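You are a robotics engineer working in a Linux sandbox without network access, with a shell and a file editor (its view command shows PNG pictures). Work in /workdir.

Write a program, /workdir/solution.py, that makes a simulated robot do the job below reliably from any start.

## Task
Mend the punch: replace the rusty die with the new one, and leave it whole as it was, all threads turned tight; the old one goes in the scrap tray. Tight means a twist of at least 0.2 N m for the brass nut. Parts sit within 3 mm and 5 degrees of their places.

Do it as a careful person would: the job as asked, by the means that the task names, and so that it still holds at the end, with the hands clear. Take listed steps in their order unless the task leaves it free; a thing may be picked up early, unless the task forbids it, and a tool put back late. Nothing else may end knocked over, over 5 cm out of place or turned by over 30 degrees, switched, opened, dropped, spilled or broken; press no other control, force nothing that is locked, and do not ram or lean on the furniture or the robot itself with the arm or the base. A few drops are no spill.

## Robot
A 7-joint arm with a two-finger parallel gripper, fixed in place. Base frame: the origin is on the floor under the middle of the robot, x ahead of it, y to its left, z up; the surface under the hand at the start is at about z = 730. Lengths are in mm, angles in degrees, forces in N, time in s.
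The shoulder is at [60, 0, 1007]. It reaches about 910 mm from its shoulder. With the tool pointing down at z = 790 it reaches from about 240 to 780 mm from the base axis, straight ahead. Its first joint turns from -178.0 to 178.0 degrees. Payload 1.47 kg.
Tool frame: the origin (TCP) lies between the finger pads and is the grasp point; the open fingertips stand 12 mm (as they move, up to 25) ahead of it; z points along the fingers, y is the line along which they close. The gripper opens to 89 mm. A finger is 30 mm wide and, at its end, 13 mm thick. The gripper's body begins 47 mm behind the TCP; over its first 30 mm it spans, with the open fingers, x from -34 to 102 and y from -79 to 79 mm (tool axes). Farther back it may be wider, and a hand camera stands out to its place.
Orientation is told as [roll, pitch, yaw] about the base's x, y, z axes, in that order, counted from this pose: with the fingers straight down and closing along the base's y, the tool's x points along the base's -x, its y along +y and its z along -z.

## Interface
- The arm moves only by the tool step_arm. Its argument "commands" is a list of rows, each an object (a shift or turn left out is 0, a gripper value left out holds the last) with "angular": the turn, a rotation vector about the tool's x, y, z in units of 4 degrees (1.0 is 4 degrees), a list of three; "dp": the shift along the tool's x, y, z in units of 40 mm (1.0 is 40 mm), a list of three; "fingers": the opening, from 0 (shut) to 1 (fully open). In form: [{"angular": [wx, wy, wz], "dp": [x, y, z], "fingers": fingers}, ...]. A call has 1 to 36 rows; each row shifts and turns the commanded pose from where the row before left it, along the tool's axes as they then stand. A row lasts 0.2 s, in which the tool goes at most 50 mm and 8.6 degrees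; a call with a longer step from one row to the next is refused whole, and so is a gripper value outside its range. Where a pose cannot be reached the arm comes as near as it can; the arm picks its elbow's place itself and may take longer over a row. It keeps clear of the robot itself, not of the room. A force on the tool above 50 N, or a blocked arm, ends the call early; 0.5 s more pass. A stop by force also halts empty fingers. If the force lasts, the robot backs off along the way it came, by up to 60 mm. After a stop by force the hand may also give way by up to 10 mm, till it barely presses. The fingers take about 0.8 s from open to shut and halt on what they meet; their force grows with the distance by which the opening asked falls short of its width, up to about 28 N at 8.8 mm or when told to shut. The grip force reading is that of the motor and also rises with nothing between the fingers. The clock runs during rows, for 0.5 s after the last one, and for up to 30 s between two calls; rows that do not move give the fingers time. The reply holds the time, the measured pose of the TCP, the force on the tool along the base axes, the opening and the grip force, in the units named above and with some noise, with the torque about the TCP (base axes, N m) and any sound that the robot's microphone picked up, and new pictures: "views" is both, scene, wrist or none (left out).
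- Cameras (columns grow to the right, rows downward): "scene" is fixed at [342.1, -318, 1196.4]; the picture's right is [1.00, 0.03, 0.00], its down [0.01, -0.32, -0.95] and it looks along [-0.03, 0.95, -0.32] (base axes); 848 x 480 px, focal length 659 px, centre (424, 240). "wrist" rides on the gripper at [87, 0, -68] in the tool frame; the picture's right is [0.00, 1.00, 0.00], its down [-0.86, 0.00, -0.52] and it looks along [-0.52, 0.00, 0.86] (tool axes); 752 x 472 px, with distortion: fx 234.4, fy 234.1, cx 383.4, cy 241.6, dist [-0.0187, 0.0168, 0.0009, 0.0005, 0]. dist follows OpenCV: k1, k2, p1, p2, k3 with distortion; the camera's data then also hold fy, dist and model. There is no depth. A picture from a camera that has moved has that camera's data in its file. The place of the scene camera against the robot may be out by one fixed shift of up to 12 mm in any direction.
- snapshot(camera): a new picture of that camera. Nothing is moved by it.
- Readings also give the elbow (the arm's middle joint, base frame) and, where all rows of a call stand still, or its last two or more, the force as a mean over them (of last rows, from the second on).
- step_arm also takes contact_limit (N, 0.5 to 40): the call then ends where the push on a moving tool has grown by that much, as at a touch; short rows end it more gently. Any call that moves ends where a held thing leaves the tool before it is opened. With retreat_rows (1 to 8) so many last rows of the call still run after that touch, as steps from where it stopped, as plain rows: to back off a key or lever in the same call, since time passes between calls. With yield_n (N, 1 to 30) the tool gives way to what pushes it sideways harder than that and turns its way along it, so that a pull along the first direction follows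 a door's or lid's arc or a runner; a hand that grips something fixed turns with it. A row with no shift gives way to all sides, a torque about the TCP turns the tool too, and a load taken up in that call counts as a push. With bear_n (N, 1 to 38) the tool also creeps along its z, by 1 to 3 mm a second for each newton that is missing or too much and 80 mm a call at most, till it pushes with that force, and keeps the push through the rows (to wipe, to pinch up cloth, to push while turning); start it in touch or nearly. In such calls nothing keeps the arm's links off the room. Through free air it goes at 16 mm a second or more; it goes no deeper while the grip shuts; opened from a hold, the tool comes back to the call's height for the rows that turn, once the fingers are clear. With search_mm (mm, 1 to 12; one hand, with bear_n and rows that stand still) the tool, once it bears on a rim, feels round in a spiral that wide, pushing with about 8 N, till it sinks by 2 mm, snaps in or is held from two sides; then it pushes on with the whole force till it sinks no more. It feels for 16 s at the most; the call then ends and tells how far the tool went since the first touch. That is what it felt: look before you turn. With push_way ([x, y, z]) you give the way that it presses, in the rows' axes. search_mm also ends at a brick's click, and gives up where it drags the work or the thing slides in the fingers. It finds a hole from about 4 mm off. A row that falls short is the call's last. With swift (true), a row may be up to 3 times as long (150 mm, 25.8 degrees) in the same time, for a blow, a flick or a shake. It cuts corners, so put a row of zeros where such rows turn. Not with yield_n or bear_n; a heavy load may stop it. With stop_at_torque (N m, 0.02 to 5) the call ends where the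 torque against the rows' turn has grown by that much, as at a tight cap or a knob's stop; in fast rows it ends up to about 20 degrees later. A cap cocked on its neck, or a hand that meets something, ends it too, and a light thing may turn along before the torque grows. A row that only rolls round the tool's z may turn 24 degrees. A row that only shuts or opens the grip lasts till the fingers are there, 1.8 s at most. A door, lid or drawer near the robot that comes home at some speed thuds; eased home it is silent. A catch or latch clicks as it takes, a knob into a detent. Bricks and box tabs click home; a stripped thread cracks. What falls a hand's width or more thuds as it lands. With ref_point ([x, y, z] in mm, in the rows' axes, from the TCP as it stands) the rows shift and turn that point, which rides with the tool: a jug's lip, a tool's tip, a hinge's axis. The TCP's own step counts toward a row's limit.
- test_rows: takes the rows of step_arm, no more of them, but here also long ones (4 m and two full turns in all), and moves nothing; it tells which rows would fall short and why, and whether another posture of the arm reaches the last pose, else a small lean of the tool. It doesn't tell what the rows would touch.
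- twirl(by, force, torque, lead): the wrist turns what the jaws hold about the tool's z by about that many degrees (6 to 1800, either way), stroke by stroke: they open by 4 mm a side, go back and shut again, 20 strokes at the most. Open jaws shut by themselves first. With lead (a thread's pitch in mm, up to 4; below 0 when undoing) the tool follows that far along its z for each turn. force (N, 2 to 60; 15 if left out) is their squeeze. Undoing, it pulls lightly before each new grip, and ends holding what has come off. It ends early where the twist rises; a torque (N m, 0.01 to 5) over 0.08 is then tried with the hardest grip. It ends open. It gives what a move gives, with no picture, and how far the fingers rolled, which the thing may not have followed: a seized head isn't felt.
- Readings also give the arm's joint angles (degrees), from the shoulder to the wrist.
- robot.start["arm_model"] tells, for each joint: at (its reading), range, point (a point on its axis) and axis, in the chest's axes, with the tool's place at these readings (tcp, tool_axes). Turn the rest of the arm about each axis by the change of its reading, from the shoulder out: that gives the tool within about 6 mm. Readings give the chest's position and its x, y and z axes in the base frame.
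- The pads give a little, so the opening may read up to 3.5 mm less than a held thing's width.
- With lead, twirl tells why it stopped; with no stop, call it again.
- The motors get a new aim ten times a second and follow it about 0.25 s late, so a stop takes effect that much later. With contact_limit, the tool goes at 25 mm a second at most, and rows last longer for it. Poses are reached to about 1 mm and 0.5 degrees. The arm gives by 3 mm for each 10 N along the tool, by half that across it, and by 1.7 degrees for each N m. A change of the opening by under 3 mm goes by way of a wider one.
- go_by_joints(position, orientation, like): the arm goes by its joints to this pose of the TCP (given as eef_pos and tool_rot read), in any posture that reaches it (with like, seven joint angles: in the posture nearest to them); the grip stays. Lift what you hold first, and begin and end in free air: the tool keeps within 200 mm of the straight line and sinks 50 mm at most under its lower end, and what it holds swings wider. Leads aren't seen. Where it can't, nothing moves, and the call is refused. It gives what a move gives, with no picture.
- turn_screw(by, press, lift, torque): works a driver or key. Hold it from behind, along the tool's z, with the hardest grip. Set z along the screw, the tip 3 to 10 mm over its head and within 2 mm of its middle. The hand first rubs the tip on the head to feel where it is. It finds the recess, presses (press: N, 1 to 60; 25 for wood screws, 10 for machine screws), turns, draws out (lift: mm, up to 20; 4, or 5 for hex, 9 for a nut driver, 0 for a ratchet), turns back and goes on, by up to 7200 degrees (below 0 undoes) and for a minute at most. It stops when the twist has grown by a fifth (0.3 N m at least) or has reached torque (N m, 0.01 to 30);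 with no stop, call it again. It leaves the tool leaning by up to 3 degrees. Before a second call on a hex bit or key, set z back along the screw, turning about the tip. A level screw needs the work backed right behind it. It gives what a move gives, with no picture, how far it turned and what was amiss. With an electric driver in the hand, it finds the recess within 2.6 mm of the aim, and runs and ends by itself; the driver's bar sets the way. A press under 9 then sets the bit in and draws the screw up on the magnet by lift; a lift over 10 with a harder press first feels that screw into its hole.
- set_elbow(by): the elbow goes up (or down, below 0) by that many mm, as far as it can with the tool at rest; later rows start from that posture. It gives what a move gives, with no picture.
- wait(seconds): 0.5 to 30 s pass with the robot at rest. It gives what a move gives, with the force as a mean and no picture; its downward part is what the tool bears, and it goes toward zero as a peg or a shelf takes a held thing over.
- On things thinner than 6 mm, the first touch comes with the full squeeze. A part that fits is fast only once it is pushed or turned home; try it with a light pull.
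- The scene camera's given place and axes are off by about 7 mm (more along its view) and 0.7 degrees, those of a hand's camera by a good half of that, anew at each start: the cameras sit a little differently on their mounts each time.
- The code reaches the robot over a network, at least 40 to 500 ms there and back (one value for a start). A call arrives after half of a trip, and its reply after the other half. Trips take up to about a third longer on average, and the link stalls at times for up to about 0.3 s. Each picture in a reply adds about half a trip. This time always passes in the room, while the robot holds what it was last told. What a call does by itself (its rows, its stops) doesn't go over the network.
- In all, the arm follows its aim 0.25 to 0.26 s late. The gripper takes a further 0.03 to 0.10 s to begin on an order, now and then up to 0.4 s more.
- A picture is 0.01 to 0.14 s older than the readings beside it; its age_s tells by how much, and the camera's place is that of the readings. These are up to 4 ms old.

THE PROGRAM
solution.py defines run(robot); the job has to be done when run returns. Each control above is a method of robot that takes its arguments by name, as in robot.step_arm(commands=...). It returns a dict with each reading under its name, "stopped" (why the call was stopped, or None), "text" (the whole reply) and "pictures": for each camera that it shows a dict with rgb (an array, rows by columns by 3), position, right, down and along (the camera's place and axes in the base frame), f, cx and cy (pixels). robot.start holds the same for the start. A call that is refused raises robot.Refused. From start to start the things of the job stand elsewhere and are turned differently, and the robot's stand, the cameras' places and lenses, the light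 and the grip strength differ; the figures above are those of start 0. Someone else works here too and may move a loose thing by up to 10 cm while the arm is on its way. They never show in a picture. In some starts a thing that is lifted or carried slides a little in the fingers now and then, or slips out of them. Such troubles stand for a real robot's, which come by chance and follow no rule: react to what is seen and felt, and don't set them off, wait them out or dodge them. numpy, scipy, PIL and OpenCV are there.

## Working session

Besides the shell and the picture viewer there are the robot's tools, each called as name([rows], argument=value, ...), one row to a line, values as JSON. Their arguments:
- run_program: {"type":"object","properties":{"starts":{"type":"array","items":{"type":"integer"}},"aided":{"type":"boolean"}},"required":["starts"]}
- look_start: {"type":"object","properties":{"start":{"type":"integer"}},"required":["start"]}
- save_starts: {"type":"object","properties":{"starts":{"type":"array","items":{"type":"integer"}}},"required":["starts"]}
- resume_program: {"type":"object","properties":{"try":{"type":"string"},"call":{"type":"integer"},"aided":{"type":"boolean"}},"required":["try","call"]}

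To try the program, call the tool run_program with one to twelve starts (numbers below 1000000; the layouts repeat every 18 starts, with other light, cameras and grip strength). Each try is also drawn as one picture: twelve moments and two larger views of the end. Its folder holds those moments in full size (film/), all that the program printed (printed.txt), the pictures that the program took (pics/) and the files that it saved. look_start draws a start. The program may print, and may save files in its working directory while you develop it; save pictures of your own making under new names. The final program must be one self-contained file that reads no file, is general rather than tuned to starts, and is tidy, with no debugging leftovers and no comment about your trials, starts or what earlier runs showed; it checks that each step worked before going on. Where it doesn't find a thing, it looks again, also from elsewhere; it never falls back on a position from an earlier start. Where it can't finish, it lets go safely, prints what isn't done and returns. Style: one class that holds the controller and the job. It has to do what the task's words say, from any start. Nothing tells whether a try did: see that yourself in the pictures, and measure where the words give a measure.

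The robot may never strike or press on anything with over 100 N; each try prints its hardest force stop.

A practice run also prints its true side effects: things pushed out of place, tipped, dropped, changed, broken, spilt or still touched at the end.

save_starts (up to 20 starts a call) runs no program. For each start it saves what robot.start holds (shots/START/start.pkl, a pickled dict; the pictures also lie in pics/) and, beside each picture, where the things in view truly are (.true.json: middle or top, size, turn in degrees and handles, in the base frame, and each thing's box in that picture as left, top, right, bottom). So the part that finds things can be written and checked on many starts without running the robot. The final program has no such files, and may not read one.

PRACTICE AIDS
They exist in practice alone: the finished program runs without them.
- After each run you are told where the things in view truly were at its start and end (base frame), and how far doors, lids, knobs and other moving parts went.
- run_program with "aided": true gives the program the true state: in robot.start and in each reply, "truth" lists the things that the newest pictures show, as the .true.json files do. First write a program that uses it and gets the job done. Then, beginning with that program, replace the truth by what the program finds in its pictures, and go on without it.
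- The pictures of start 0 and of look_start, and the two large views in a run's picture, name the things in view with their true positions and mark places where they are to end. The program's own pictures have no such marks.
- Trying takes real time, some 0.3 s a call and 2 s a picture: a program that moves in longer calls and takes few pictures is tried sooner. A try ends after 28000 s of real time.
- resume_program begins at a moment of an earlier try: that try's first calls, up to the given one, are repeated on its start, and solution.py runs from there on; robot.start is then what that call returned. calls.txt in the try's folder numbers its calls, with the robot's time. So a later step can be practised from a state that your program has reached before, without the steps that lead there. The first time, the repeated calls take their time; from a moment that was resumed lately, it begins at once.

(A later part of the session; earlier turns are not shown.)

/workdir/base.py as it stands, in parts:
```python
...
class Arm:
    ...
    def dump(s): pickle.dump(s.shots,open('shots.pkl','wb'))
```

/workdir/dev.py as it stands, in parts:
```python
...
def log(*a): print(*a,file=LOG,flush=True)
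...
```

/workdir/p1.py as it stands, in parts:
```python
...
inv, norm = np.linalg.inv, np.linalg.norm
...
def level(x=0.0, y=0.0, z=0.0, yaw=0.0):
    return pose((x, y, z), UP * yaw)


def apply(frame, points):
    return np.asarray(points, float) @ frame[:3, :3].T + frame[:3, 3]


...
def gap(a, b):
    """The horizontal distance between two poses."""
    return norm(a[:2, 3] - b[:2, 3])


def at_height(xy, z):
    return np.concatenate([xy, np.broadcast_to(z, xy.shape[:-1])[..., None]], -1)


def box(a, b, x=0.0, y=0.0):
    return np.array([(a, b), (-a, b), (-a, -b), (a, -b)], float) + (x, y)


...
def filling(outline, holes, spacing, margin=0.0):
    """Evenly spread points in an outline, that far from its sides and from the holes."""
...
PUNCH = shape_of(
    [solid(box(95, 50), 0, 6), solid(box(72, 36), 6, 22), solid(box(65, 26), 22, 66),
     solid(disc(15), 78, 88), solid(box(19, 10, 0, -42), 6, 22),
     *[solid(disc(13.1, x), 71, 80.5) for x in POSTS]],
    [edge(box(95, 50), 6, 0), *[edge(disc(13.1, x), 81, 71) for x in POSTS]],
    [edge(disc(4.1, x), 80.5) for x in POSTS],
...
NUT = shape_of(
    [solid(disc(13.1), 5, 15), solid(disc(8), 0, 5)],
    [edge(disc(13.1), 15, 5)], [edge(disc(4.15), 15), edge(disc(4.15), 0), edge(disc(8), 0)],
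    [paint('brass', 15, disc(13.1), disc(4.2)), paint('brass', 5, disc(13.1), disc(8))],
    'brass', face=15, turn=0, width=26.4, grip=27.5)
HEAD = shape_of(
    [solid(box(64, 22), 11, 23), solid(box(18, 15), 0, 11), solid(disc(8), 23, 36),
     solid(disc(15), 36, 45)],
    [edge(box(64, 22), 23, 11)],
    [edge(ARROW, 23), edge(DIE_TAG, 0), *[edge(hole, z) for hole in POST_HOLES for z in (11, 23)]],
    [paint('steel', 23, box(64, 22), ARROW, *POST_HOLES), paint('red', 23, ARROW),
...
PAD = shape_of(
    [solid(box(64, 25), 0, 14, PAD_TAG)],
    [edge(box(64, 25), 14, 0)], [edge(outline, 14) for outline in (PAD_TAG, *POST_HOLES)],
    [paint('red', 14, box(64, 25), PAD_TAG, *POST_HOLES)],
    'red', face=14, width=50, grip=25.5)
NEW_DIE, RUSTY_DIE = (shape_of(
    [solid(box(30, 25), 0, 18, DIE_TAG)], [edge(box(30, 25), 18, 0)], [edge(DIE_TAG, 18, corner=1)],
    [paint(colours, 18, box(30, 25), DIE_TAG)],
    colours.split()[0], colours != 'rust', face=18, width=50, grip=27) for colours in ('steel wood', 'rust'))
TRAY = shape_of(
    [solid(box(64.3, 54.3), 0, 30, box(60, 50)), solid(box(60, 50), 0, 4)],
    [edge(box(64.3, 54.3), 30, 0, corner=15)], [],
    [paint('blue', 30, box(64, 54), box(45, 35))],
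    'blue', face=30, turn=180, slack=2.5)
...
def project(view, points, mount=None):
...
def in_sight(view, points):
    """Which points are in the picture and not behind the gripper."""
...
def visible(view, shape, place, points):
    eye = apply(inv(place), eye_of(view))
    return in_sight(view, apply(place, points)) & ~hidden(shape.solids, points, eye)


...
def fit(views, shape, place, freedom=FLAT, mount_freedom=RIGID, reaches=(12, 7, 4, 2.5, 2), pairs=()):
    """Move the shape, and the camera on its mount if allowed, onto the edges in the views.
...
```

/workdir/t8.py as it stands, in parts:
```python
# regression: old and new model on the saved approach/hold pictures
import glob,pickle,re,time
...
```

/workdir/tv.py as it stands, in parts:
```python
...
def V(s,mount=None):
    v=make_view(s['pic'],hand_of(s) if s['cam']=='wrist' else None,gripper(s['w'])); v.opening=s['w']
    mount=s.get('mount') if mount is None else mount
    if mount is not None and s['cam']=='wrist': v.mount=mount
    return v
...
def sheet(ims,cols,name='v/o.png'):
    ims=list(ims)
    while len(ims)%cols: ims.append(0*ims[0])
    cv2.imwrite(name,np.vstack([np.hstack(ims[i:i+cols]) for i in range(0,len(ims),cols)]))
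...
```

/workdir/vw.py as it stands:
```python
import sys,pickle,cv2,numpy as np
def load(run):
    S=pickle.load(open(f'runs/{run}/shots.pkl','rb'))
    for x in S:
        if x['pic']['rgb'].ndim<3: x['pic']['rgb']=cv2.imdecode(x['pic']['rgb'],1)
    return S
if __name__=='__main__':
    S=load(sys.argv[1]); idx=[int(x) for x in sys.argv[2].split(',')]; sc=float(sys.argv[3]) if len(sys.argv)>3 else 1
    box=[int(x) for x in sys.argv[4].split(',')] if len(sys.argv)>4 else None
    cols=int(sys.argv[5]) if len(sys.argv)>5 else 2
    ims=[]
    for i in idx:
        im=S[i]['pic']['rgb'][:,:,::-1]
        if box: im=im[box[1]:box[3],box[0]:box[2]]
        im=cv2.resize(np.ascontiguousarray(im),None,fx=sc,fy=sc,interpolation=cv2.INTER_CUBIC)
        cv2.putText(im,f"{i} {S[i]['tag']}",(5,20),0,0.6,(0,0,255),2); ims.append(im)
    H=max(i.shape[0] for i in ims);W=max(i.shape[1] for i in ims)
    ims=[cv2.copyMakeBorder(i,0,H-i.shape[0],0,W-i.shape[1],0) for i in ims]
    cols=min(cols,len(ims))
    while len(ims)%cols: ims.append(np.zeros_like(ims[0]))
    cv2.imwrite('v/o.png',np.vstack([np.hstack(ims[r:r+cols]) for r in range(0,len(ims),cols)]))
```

View /workdir/v/o.png

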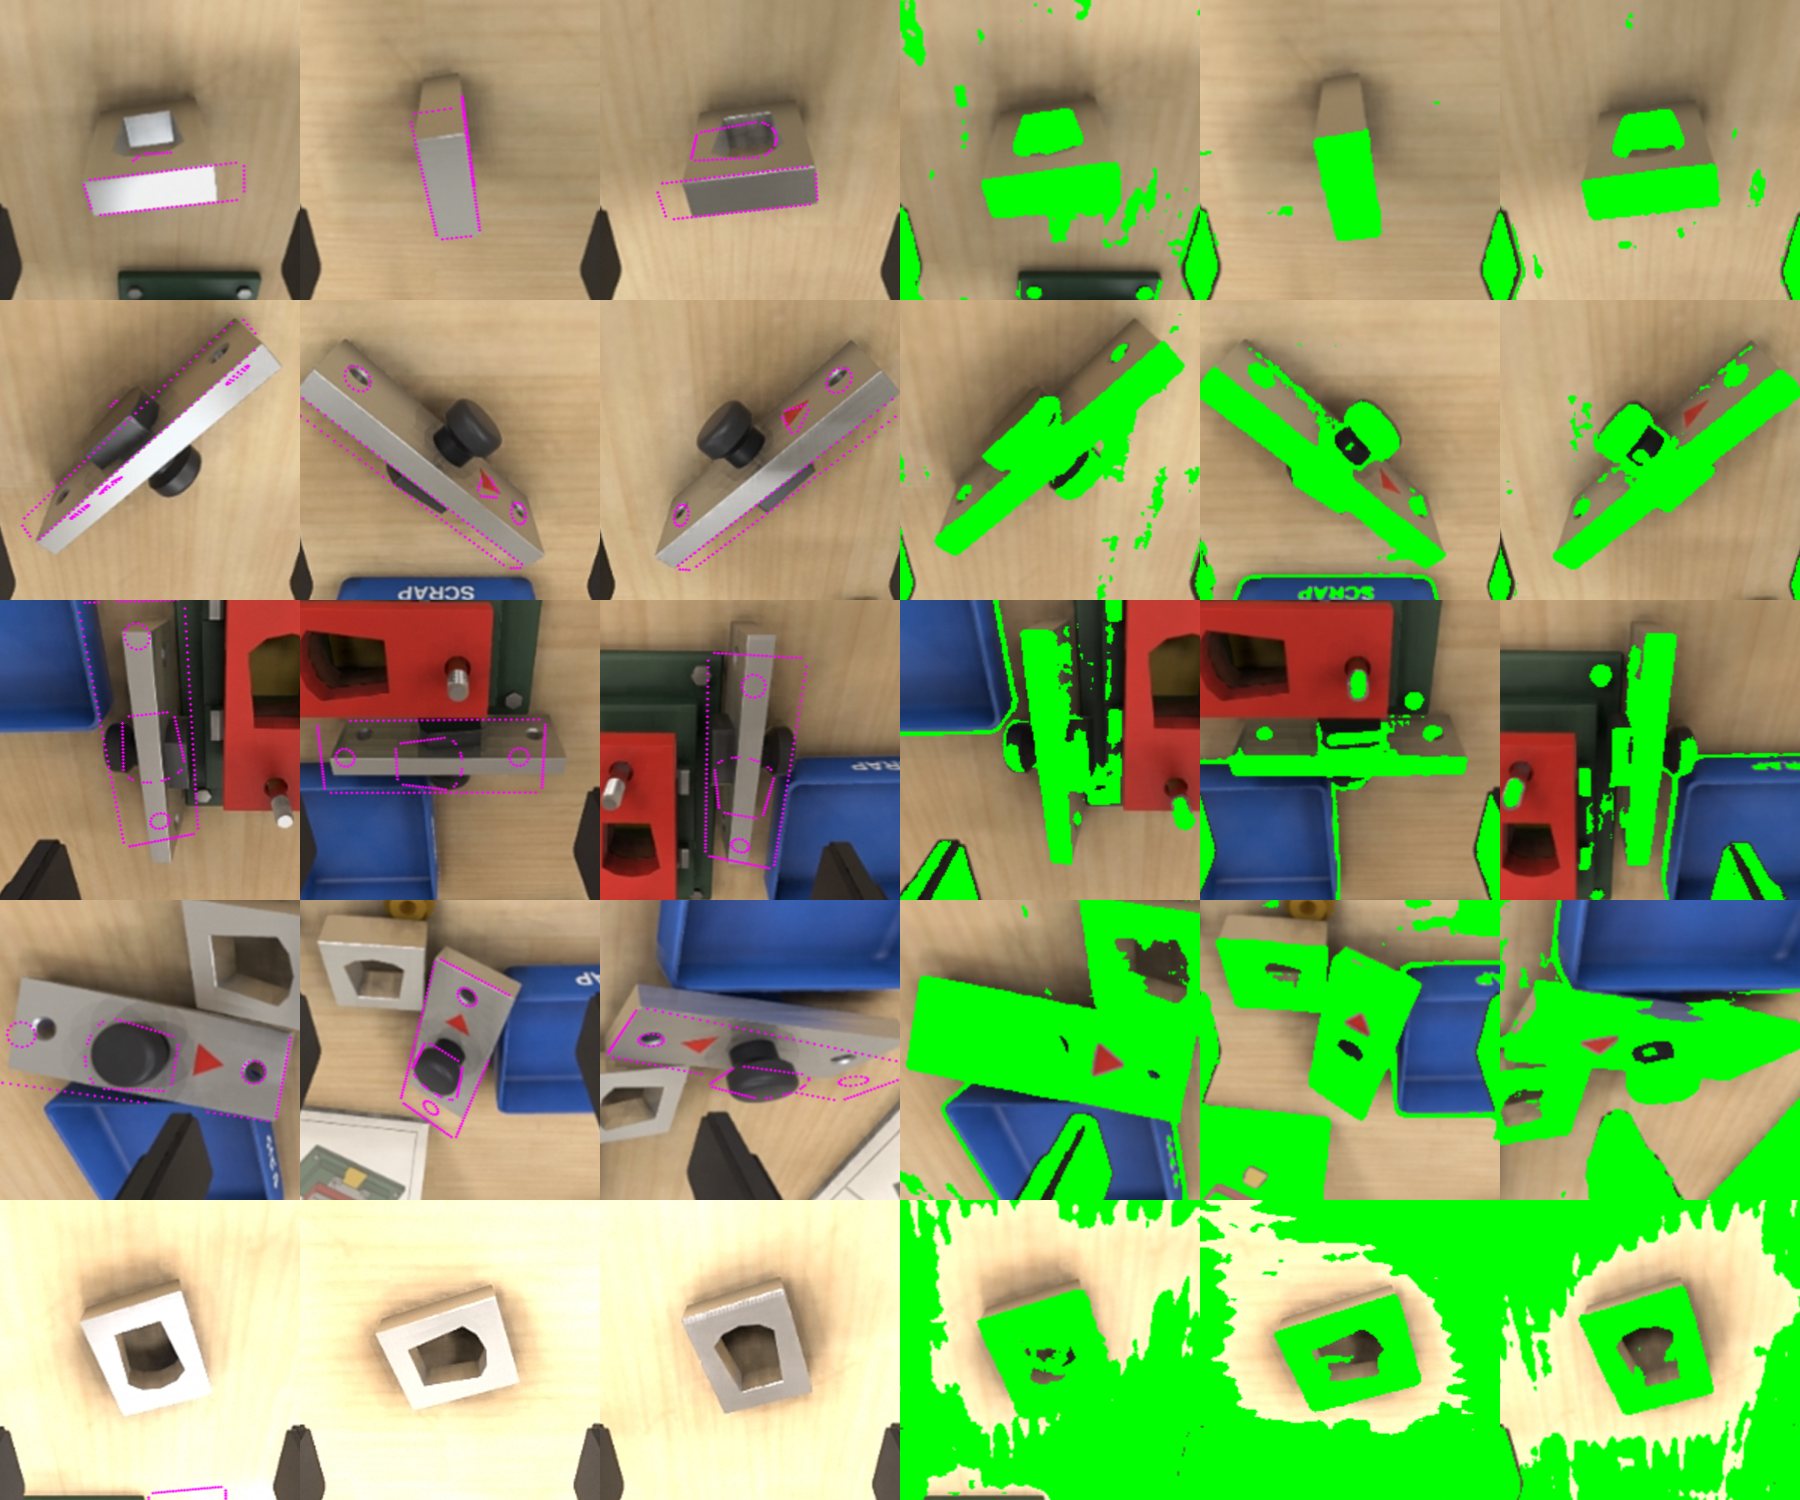

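```bash
cd /workdir && cat > t11.py <<'EOF'
import glob
from tv import *
def px(v,P):
    P=P[in_sight(v,P)]
    c,r=project(v,P).round().astype(int).T; return cv2.blur(v.rgb,(3,3))[r,c]
def st(x):
    if not len(x): return '-'
    L=np.log(x+4); w,y=L[:,0]-L[:,1],L[:,1]-L[:,2]
    return '%s w%.2f/%.2f y%.2f/%.2f'%(np.median(x,0).astype(int).tolist(),*np.percentile(w,(5,95)),*np.percentile(y,(5,95)))
for r in sorted(glob.glob('runs/02[789]*')):
    S=load(r[5:]); P=S[-1]['punch']; B=[];med=[]
    for s in S[:6]:
        v=V(s); g=apply(P,at_height(np.array([(u,w) for u in (*range(-190,-115,8),*range(-100,0,8)) for w in range(-150,-75,8)],float),0)); x=px(v,g); B.append(x); med.append(int(np.median(x[:,1])) if len(x) else 0)
    print(r[5:],'bench',st(np.vstack(B)),med,'sat %.2f'%np.mean([(s['pic']['rgb'][...,0]>=250).mean() for s in S]),'max %.2f'%np.max([(s['pic']['rgb'][...,0]>=250).mean() for s in S]))
EOF
python t11.py; ls shots | wc -l
```

```text
027_start0 bench [191, 167, 132] w0.11/0.15 y0.21/0.25 [168, 168, 155, 157, 171, 174] sat 0.00 max 0.00
027_start1 bench [209, 178, 137] w0.14/0.18 y0.24/0.28 [177, 174, 173, 186, 185, 178] sat 0.00 max 0.02
027_start10 bench [189, 167, 132] w0.11/0.14 y0.21/0.26 [176, 164, 184, 165, 182, 152] sat 0.00 max 0.00
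027_start2 bench [217, 184, 139] w0.14/0.18 y0.26/0.30 [180, 180, 179, 179, 193, 198] sat 0.03 max 0.16
027_start5 bench [196, 171, 137] w0.11/0.16 y0.19/0.23 [154, 178, 161, 167, 171, 174] sat 0.00 max 0.01
027_start6 bench [238, 203, 158] w0.13/0.18 y0.23/0.27 [185, 205, 179, 210, 219, 200] sat 0.16 max 0.57
027_start7 bench [204, 172, 130] w0.14/0.19 y0.25/0.30 [169, 160, 195, 171, 176, 179] sat 0.01 max 0.15
027_start8 bench [218, 188, 149] w0.12/0.17 y0.21/0.25 [190, 188, 185, 180, 210, 185] sat 0.03 max 0.23
028_start101 bench [114, 96, 73] w0.14/0.19 y0.25/0.29 [96, 97, 100, 93, 99, 96] sat 0.00 max 0.00
028_start102 bench [240, 197, 143] w0.14/0.22 y0.29/0.34 [199, 200, 193, 188, 194, 199] sat 0.12 max 0.41
028_start103 bench [221, 191, 152] w0.12/0.16 y0.20/0.24 [180, 203, 197, 202, 183, 185] sat 0.10 max 0.43
028_start104 bench [196, 170, 139] w0.12/0.16 y0.18/0.22 [167, 163, 181, 171, 174, 176] sat 0.01 max 0.12
028_start105 bench [214, 175, 139] w0.17/0.21 y0.21/0.24 [163, 177, 172, 170, 176, 179] sat 0.01 max 0.07
028_start106 bench [199, 170, 134] w0.13/0.17 y0.21/0.25 [188, 154, 171, 168, 163, 179] sat 0.00 max 0.00
028_start107 bench [209, 179, 136] w0.13/0.17 y0.25/0.30 [176, 176, 168, 177, 176, 192] sat 0.01 max 0.06
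028_start111 bench [233, 213, 177] w0.06/0.11 y0.16/0.20 [205, 219, 211, 208, 215, 213] sat 0.16 max 0.26
028_start112 bench [232, 201, 163] w0.12/0.16 y0.19/0.22 [208, 205, 190, 217, 199, 190] sat 0.02 max 0.13
028_start117 bench [187, 160, 125] w0.14/0.17 y0.22/0.27 [162, 158, 172, 159, 172, 152] sat 0.00 max 0.01
028_start118 bench [199, 173, 140] w0.11/0.15 y0.19/0.23 [173, 161, 199, 172, 188, 174] sat 0.00 max 0.00
028_start119 bench [177, 155, 122] w0.10/0.15 y0.21/0.25 [146, 150, 159, 174, 162, 156] sat 0.00 max 0.00
029_start120 bench [209, 183, 144] w0.10/0.15 y0.21/0.25 [189, 184, 185, 181, 192, 176] sat 0.00 max 0.03
029_start121 bench [208, 178, 136] w0.13/0.17 y0.24/0.29 [181, 174, 168, 174, 181, 184] sat 0.02 max 0.24
029_start122 bench [212, 184, 145] w0.11/0.16 y0.21/0.25 [175, 185, 180, 174, 203, 186] sat 0.03 max 0.23
029_start123 bench [228, 192, 151] w0.13/0.20 y0.21/0.25 [186, 196, 169, 187, 188, 195] sat 0.05 max 0.34
029_start124 bench [228, 196, 156] w0.11/0.17 y0.20/0.24 [212, 194, 197, 211, 187, 187] sat 0.07 max 0.36
029_start125 bench [213, 186, 154] w0.12/0.15 y0.17/0.20 [171, 184, 186, 188, 191, 189] sat 0.01 max 0.11
029_start126 bench [205, 172, 135] w0.15/0.19 y0.22/0.26 [166, 178, 186, 167, 181, 169] sat 0.05 max 0.36
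029_start127 bench [197, 164, 122] w0.15/0.20 y0.26/0.31 [173, 171, 157, 160, 166, 155] sat 0.00 max 0.04
029_start128 bench [231, 200, 159] w0.11/0.17 y0.21/0.25 [202, 218, 203, 197, 194, 196] sat 0.06 max 0.32
029_start130 bench [254, 254, 216] w-0.00/0.01 y0.06/0.23 [254, 254, 254, 254, 254, 254] sat 0.61 max 0.82
029_start131 bench [211, 183, 144] w0.12/0.16 y0.22/0.26 [175, 193, 180, 183, 169, 188] sat 0.01 max 0.13
029_start132 bench [239, 196, 152] w0.17/0.21 y0.23/0.27 [195, 199, 195, 191, 199, 195] sat 0.13 max 0.36
18
```

save_starts(starts=[1000,1001,1002,1003,1004,1005,1006,1007,1008,1009,1010,1011,1012,1013,1014,1015,1016,1017,1018,1019])

```text
shots/1000: start.pkl, pics/000_scene.true.json, pics/000_wrist.true.json
shots/1001: start.pkl, pics/000_scene.true.json, pics/000_wrist.true.json
shots/1002: start.pkl, pics/000_scene.true.json, pics/000_wrist.true.json
shots/1003: start.pkl, pics/000_scene.true.json, pics/000_wrist.true.json
shots/1004: start.pkl, pics/000_scene.true.json, pics/000_wrist.true.json
shots/1005: start.pkl, pics/000_scene.true.json, pics/000_wrist.true.json
shots/1006: start.pkl, pics/000_scene.true.json, pics/000_wrist.true.json
shots/1007: start.pkl, pics/000_scene.true.json, pics/000_wrist.true.json
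shots/1008: start.pkl, pics/000_scene.true.json, pics/000_wrist.true.json
shots/1009: start.pkl, pics/000_scene.true.json, pics/000_wrist.true.json
shots/1010: start.pkl, pics/000_scene.true.json, pics/000_wrist.true.json
shots/1011: start.pkl, pics/000_scene.true.json, pics/000_wrist.true.json
shots/1012: start.pkl, pics/000_scene.true.json, pics/000_wrist.true.json
shots/1013: start.pkl, pics/000_scene.true.json, pics/000_wrist.true.json
shots/1014: start.pkl, pics/000_scene.true.json, pics/000_wrist.true.json
shots/1015: start.pkl, pics/000_scene.true.json, pics/000_wrist.true.json
shots/1016: start.pkl, pics/000_scene.true.json, pics/000_wrist.true.json
shots/1017: start.pkl, pics/000_scene.true.json, pics/000_wrist.true.json
shots/1018: start.pkl, pics/000_scene.true.json, pics/000_wrist.true.json
shots/1019: start.pkl, pics/000_scene.true.json, pics/000_wrist.true.json
```

save_starts(starts=[1020,1021,1022,1023,1024,1025,1026,1027,1028,1029,1030,1031,1032,1033,1034,1035,1036,1037,1038,1039])

```text
shots/1020: start.pkl, pics/000_scene.true.json, pics/000_wrist.true.json
shots/1021: start.pkl, pics/000_scene.true.json, pics/000_wrist.true.json
shots/1022: start.pkl, pics/000_scene.true.json, pics/000_wrist.true.json
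shots/1023: start.pkl, pics/000_scene.true.json, pics/000_wrist.true.json
shots/1024: start.pkl, pics/000_scene.true.json, pics/000_wrist.true.json
shots/1025: start.pkl, pics/000_scene.true.json, pics/000_wrist.true.json
shots/1026: start.pkl, pics/000_scene.true.json, pics/000_wrist.true.json
shots/1027: start.pkl, pics/000_scene.true.json, pics/000_wrist.true.json
shots/1028: start.pkl, pics/000_scene.true.json, pics/000_wrist.true.json
shots/1029: start.pkl, pics/000_scene.true.json, pics/000_wrist.true.json
shots/1030: start.pkl, pics/000_scene.true.json, pics/000_wrist.true.json
shots/1031: start.pkl, pics/000_scene.true.json, pics/000_wrist.true.json
shots/1032: start.pkl, pics/000_scene.true.json, pics/000_wrist.true.json
shots/1033: start.pkl, pics/000_scene.true.json, pics/000_wrist.true.json
shots/1034: start.pkl, pics/000_scene.true.json, pics/000_wrist.true.json
shots/1035: start.pkl, pics/000_scene.true.json, pics/000_wrist.true.json
shots/1036: start.pkl, pics/000_scene.true.json, pics/000_wrist.true.json
shots/1037: start.pkl, pics/000_scene.true.json, pics/000_wrist.true.json
shots/1038: start.pkl, pics/000_scene.true.json, pics/000_wrist.true.json
shots/1039: start.pkl, pics/000_scene.true.json, pics/000_wrist.true.json
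```

save_starts(starts=[1040,1041,1042,1043,1044,1045,1046,1047,1048,1049,1050,1051,1052,1053,1054,1055,1056,1057,1058,1059])

```text
shots/1040: start.pkl, pics/000_scene.true.json, pics/000_wrist.true.json
shots/1041: start.pkl, pics/000_scene.true.json, pics/000_wrist.true.json
shots/1042: start.pkl, pics/000_scene.true.json, pics/000_wrist.true.json
shots/1043: start.pkl, pics/000_scene.true.json, pics/000_wrist.true.json
shots/1044: start.pkl, pics/000_scene.true.json, pics/000_wrist.true.json
shots/1045: start.pkl, pics/000_scene.true.json, pics/000_wrist.true.json
shots/1046: start.pkl, pics/000_scene.true.json, pics/000_wrist.true.json
shots/1047: start.pkl, pics/000_scene.true.json, pics/000_wrist.true.json
shots/1048: start.pkl, pics/000_scene.true.json, pics/000_wrist.true.json
shots/1049: start.pkl, pics/000_scene.true.json, pics/000_wrist.true.json
shots/1050: start.pkl, pics/000_scene.true.json, pics/000_wrist.true.json
shots/1051: start.pkl, pics/000_scene.true.json, pics/000_wrist.true.json
shots/1052: start.pkl, pics/000_scene.true.json, pics/000_wrist.true.json
shots/1053: start.pkl, pics/000_scene.true.json, pics/000_wrist.true.json
shots/1054: start.pkl, pics/000_scene.true.json, pics/000_wrist.true.json
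shots/1055: start.pkl, pics/000_scene.true.json, pics/000_wrist.true.json
shots/1056: start.pkl, pics/000_scene.true.json, pics/000_wrist.true.json
shots/1057: start.pkl, pics/000_scene.true.json, pics/000_wrist.true.json
shots/1058: start.pkl, pics/000_scene.true.json, pics/000_wrist.true.json
shots/1059: start.pkl, pics/000_scene.true.json, pics/000_wrist.true.json
```

```bash
cd /workdir && cat > t12.py <<'EOF'
import glob,pickle
from tv import *
ims=[];rows=[]
for f in sorted(glob.glob('shots/*/start.pkl'),key=lambda f:int(f.split('/')[1])):
    s=pickle.load(open(f,'rb')); n=int(f.split('/')[1]); im=s['pictures']['wrist']['rgb']; sc=s['pictures']['scene']['rgb']
    x=im[60:300,150:600].reshape(-1,3); rows.append((np.percentile(x[:,1],70),(x[:,0]>=250).mean(),(x[:,1]>=250).mean(),n,np.percentile(sc[...,1],70)))
    if n>=1000:
        a=cv2.resize(im[:,:,::-1],None,fx=.26,fy=.26,interpolation=cv2.INTER_AREA); cv2.putText(a,str(n),(2,12),0,.45,(0,0,255),1); ims.append(a)
sheet(ims,10)
for r in sorted(rows)[:6]+sorted(rows)[-12:]: print(np.round(r,2).tolist())
EOF
python t12.py; python vw.py 029_start130 1,3,7,20 0.9 0,0,752,472 2 && cp v/o.png v/o2.png; python t12.py >/dev/null
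```

```text
[121.0, 0.0, 0.0, 1005.0, 165.0]
[128.0, 0.0, 0.0, 1031.0, 181.0]
[131.0, 0.0, 0.0, 1017.0, 164.0]
[135.0, 0.0, 0.0, 1058.0, 163.0]
[138.0, 0.0, 0.0, 1045.0, 164.0]
[143.0, 0.0, 0.0, 2.0, 197.0]
[198.0, 0.01, 0.0, 1008.0, 180.0]
[199.0, 0.0, 0.0, 1021.0, 194.0]
[201.0, 0.02, 0.0, 1049.0, 194.0]
[201.0, 0.15, 0.01, 4.0, 172.0]
[204.0, 0.15, 0.0, 1015.0, 165.0]
[208.0, 0.12, 0.0, 1038.0, 185.0]
[212.0, 0.32, 0.01, 1053.0, 203.0]
[213.0, 0.16, 0.02, 1020.0, 225.0]
[217.0, 0.34, 0.02, 1057.0, 182.0]
[225.0, 0.45, 0.04, 1059.0, 182.0]
[231.0, 0.53, 0.14, 1010.0, 184.0]
[234.0, 0.45, 0.09, 1012.0, 173.0]
```

View /workdir/v/o.png

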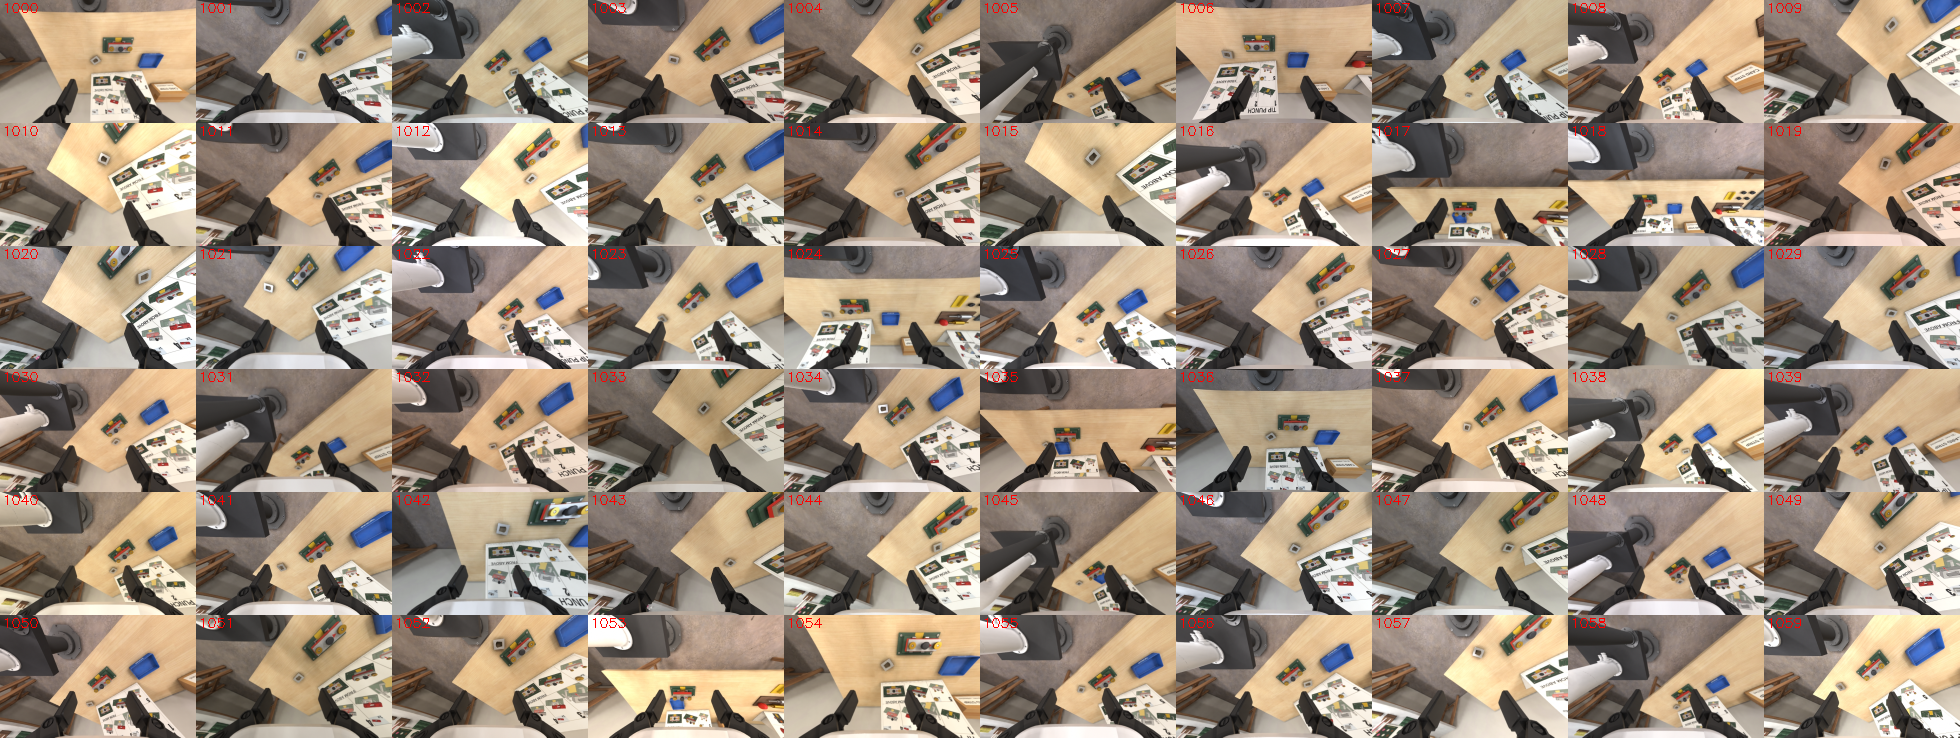

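View /workdir/v/o2.png

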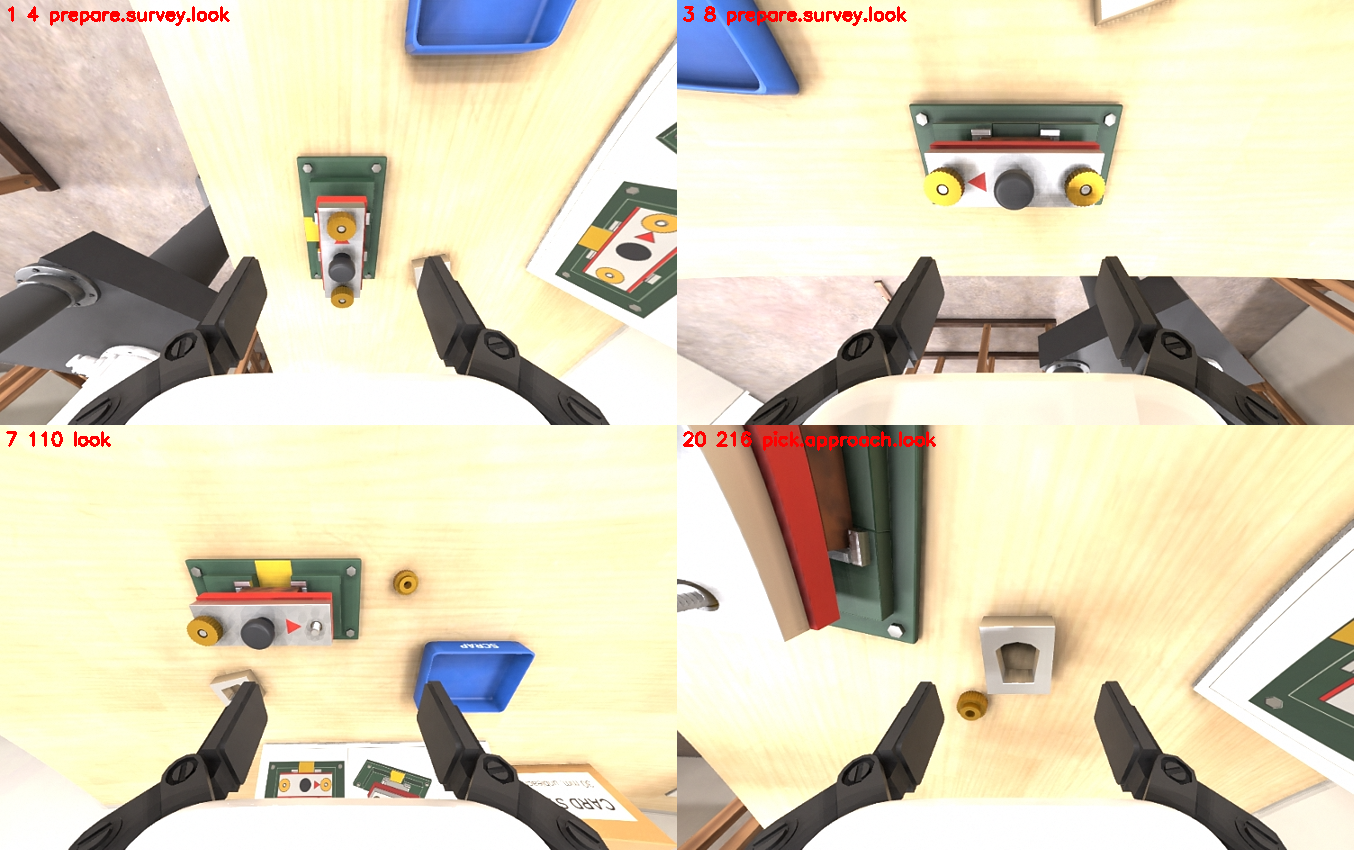

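```bash
cd /workdir && cat > t13.py <<'EOF'
import glob,pickle
from tv import *
KEY={'die':NEW_DIE,'stripper pad':PAD,'punch head':HEAD,'brass nut':NUT,'rusty die':RUSTY_DIE,'scrap tray':TRAY}
def px(v,P):
    P=P[in_sight(v,P)]
    c,r=project(v,P).round().astype(int).T; return v.b[r,c]
D={}
for r in sorted(glob.glob('runs/02[789]*')):
    S=load(r[5:]); P=S[-1]['punch']; out=D[r[5:]]={}
    for i,s in enumerate(S):
        v=V(s); v.b=cv2.blur(v.rgb,(3,3))
        if i<6:
            g=apply(P,at_height(filling(box(170,120),[box(100,55)],4),0)); out.setdefault('bench',[]).append(px(v,g))
            for n,a in zip(('green','arrow','nut','nut'),PUNCH.paints): out.setdefault(n,[]).append(px(v,apply(P,a.points[visible(v,PUNCH,P,a.points)])))
        for t in s['truth']:
            if t['name'] in KEY and 'foot_top_z' in t and 'centre' in t and t.get('tilt',0)==0 and t['foot_top_z'][0]<732 and norm(np.array(t['centre'][:2])-s['eef_pos'][:2])<60 and s['hold'] is None:
                sh=KEY[t['name']]; f=fit([v],sh,level(*t['centre'][:2],730,t['yaw']))
                if gap(f.place,level(*t['centre']))<2.5:
                    a=sh.paints[0]; out.setdefault(t['name'],[]).append(px(v,apply(f.place,a.points[visible(v,sh,f.place,a.points)])))
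pickle.dump(D,open('col.pkl','wb'))
EOF
python t13.py; cat > t14.py <<'EOF'
import pickle,numpy as np
D=pickle.load(open('col.pkl','rb')); R={}
def wy(x): L=np.log(x+4); return np.c_[L[:,0]-L[:,1],L[:,1]-L[:,2]]
for r,o in D.items():
    b=o['bench'][0]; u=b[b.max(1)<250]; cast=np.median(wy(u),0)-(.145,.235)
    a=np.vstack(o['bench']); 
    print(r,cast.round(2),'n',len(u),len(b),'all',(np.median(wy(a[a.max(1)<250]),0)-(.145,.235)).round(2),'B',np.median(b[:,2]),(np.percentile(a[:,2],(3,97))/np.median(b[:,2])).round(2))
    for k,l in o.items():
        for x in l:
            if len(x)<20: continue
            u=x[x.max(1)<250]
            if len(u)>20: R.setdefault(k,[]).append([*np.percentile(wy(u)-cast,(25,75),axis=0).T.ravel(),np.median(u[:,1])])
            c=x[x[:,1]>=250]
            if len(c)>20: R.setdefault(k+' Gclip B',[]).append([*np.percentile(c[:,2],(10,50,90)),0,0])
for k,x in sorted(R.items()):
    x=np.array(x); print(k,len(x),'min',x.min(0).round(2),'p5',np.percentile(x,5,0).round(2),'p95',np.percentile(x,95,0).round(2),'max',x.max(0).round(2))
EOF
python t14.py
```

```text
027_start0 [-0.02  0.  ] n 3896 3896 all [-0.02 -0.  ] B 126.55556 [0.69 1.23]
027_start1 [0.02 0.03] n 3896 3896 all [0.01 0.03] B 123.666664 [0.54 1.22]
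027_start10 [-0.02  0.01] n 3896 3896 all [-0.02  0.01] B 124.888885 [0.59 1.19]
027_start2 [0.02 0.05] n 3896 3896 all [0.02 0.05] B 126.666664 [0.63 1.24]
027_start5 [-0.01 -0.02] n 3896 3896 all [-0.01 -0.02] B 120.77778 [0.77 1.35]
027_start6 [0.02 0.02] n 3896 3896 all [0.01 0.02] B 141.77777 [0.72 1.28]
027_start7 [0.02 0.05] n 3896 3896 all [0.02 0.05] B 115.611115 [0.53 1.32]
027_start8 [0. 0.] n 3811 3896 all [-0. -0.] B 138.11111 [0.52 1.3 ]
028_start101 [0.02 0.04] n 3896 3896 all [0.01 0.03] B 67.77778 [0.51 1.28]
028_start102 [0.06 0.09] n 3746 3896 all [0.05 0.09] B 131.55556 [0.71 1.16]
028_start103 [-0.   -0.01] n 3896 3896 all [-0.   -0.01] B 136.88889 [0.71 1.34]
028_start104 [-0.   -0.02] n 3896 3896 all [-0.   -0.03] B 126.666664 [0.66 1.29]
028_start105 [0.05 0.  ] n 3896 3896 all [ 0.05 -0.  ] B 124.44444 [0.74 1.26]
028_start106 [0.01 0.01] n 3896 3896 all [0.01 0.01] B 129.55556 [0.64 1.11]
028_start107 [0.01 0.05] n 3896 3896 all [0.01 0.04] B 129.44444 [0.7 1.2]
028_start111 [-0.06 -0.05] n 3640 3896 all [-0.06 -0.05] B 165.72223 [0.69 1.28]
028_start112 [-0.   -0.02] n 3880 3880 all [ 0.   -0.02] B 154.11111 [0.54 1.11]
028_start117 [0.01 0.01] n 3896 3896 all [0.01 0.01] B 116.22222 [0.5  1.18]
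028_start118 [-0.01 -0.02] n 3896 3896 all [-0.01 -0.02] B 126.666664 [0.57 1.25]
028_start119 [-0.02  0.01] n 3896 3896 all [-0.02  0.  ] B 111.111115 [0.63 1.32]
029_start120 [-0.01  0.01] n 3896 3896 all [-0.01  0.01] B 135.11111 [0.69 1.16]
029_start121 [0.01 0.04] n 3896 3896 all [0.   0.03] B 131.77777 [0.69 1.2 ]
029_start122 [-0.01  0.  ] n 3896 3896 all [-0.01 -0.  ] B 131.77777 [0.62 1.33]
029_start123 [0.03 0.01] n 3896 3896 all [0.03 0.01] B 139.44444 [0.66 1.21]
029_start124 [0. 0.] n 3756 3896 all [ 0. -0.] B 151.88889 [0.65 1.15]
029_start125 [-0.01 -0.04] n 3896 3896 all [-0.01 -0.05] B 138.44444 [0.76 1.26]
029_start126 [0.03 0.01] n 3896 3896 all [0.03 0.01] B 121.333336 [0.72 1.39]
029_start127 [0.03 0.05] n 3896 3896 all [0.03 0.05] B 119.22222 [0.51 1.18]
029_start128 [0.01 0.01] n 3896 3896 all [0.01 0.  ] B 144.16667 [0.62 1.17]
029_start130 [0.01 0.01] n 362 3896 all [0.01 0.01] B 191.66667 [0.71 1.23]
029_start131 [0.   0.01] n 3896 3896 all [-0.  0.] B 133.11111 [0.72 1.25]
029_start132 [0.05 0.02] n 3896 3896 all [0.05 0.02] B 139.33333 [0.74 1.21]
arrow 126 min [-0.000e+00  3.000e-02 -4.000e-02 -0.000e+00  3.744e+01] p5 [ 1.000e-02  2.700e-01 -3.000e-02  1.000e-02  4.303e+01] p95 [9.6000e-01 1.1100e+00 8.0000e-02 1.2000e-01 1.4558e+02] max [1.01e+00 1.15e+00 1.10e-01 1.50e-01 1.83e+02]
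bench 192 min [4.0e-02 1.5e-01 5.0e-02 2.3e-01 9.1e+01] p5 [1.3000e-01 1.5000e-01 2.1000e-01 2.3000e-01 1.4503e+02] p95 [1.4000e-01 1.6000e-01 2.3000e-01 2.5000e-01 1.9678e+02] max [1.4000e-01 2.0000e-01 2.3000e-01 4.6000e-01 2.0956e+02]
bench Gclip B 12 min [168.28 206.89 216.     0.     0.  ] p5 [185.18 207.19 216.55   0.     0.  ] p95 [252.81 254.72 255.     0.     0.  ] max [252.93 254.78 255.     0.     0.  ]
brass nut 79 min [5.000e-02 1.400e-01 5.200e-01 7.600e-01 5.678e+01] p5 [ 0.16  0.23  0.77  0.96 76.02] p95 [  0.31   0.32   1.16   1.2  190.51] max [  0.33   0.33   1.22   1.25 213.94]
brass nut Gclip B 1 min [128.16 155.44 171.96   0.     0.  ] p5 [128.16 155.44 171.96   0.     0.  ] p95 [128.16 155.44 171.96   0.     0.  ] max [128.16 155.44 171.96   0.     0.  ]
die 72 min [-1.000e-02 -1.000e-02 -4.000e-02 -3.000e-02  4.906e+01] p5 [ 0.000e+00  1.000e-02 -2.000e-02 -0.000e+00  7.078e+01] p95 [1.0000e-01 9.1000e-01 5.0000e-02 2.1000e-01 2.0545e+02] max [1.2100e+00 1.3200e+00 1.2000e-01 2.9000e-01 2.3206e+02]
die Gclip B 12 min [250.68 252.11 252.56   0.     0.  ] p5 [251.71 252.66 253.11   0.     0.  ] p95 [254.54 254.78 255.     0.     0.  ] max [254.56 254.78 255.     0.     0.  ]
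green 192 min [-0.29 -0.17  0.04  0.09 38.61] p5 [-0.25 -0.11  0.07  0.14 62.52] p95 [-9.0000e-02  1.3000e-01  1.8000e-01  2.4000e-01  1.2382e+02] max [3.0000e-02 1.4000e-01 2.2000e-01 2.6000e-01 1.4411e+02]
nut 319 min [-5.000e-02  8.000e-02 -1.000e-02  5.400e-01  4.606e+01] p5 [4.000e-02 1.700e-01 1.500e-01 7.500e-01 8.038e+01] p95 [  0.29   0.31   0.98   1.16 195.77] max [  0.31   0.44   1.09   1.31 229.06]
nut Gclip B 11 min [ 95.44 101.56 110.69   0.     0.  ] p5 [ 95.69 103.72 117.62   0.     0.  ] p95 [188.02 204.67 235.08   0.     0.  ] max [217.14 228.   236.83   0.     0.  ]
punch head 26 min [-1.000e-02 -0.000e+00 -5.000e-02 -3.000e-02  9.933e+01] p5 [-1.0000e-02  0.0000e+00 -4.0000e-02 -2.0000e-02  1.0025e+02] p95 [3.0000e-02 6.0000e-02 2.0000e-02 6.0000e-02 2.1461e+02] max [3.0000e-02 3.2000e-01 2.0000e-02 8.0000e-02 2.1944e+02]
punch head Gclip B 6 min [244.78 254.44 254.89   0.     0.  ] p5 [247.17 254.53 254.9    0.     0.  ] p95 [254.64 254.86 255.     0.     0.  ] max [254.67 254.89 255.     0.     0.  ]
rusty die 9 min [ 0.45  0.5   0.25  0.33 64.28] p5 [ 0.45  0.5   0.25  0.33 65.14] p95 [ 0.47  0.53  0.29  0.38 82.08] max [ 0.48  0.54  0.3   0.38 82.39]
scrap tray 55 min [-0.75 -0.47 -0.79 -0.68 25.11] p5 [-0.66 -0.38 -0.74 -0.59 37.32] p95 [-0.5  -0.24 -0.66 -0.49 61.96] max [-0.46 -0.23 -0.65 -0.49 62.83]
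stripper pad 41 min [9.700e-01 1.060e+00 2.000e-02 5.000e-02 3.333e+01] p5 [1.000e+00 1.100e+00 3.000e-02 6.000e-02 4.333e+01] p95 [ 1.3   1.33  0.15  0.18 72.11] max [ 1.31  1.34  0.16  0.18 77.56]
```

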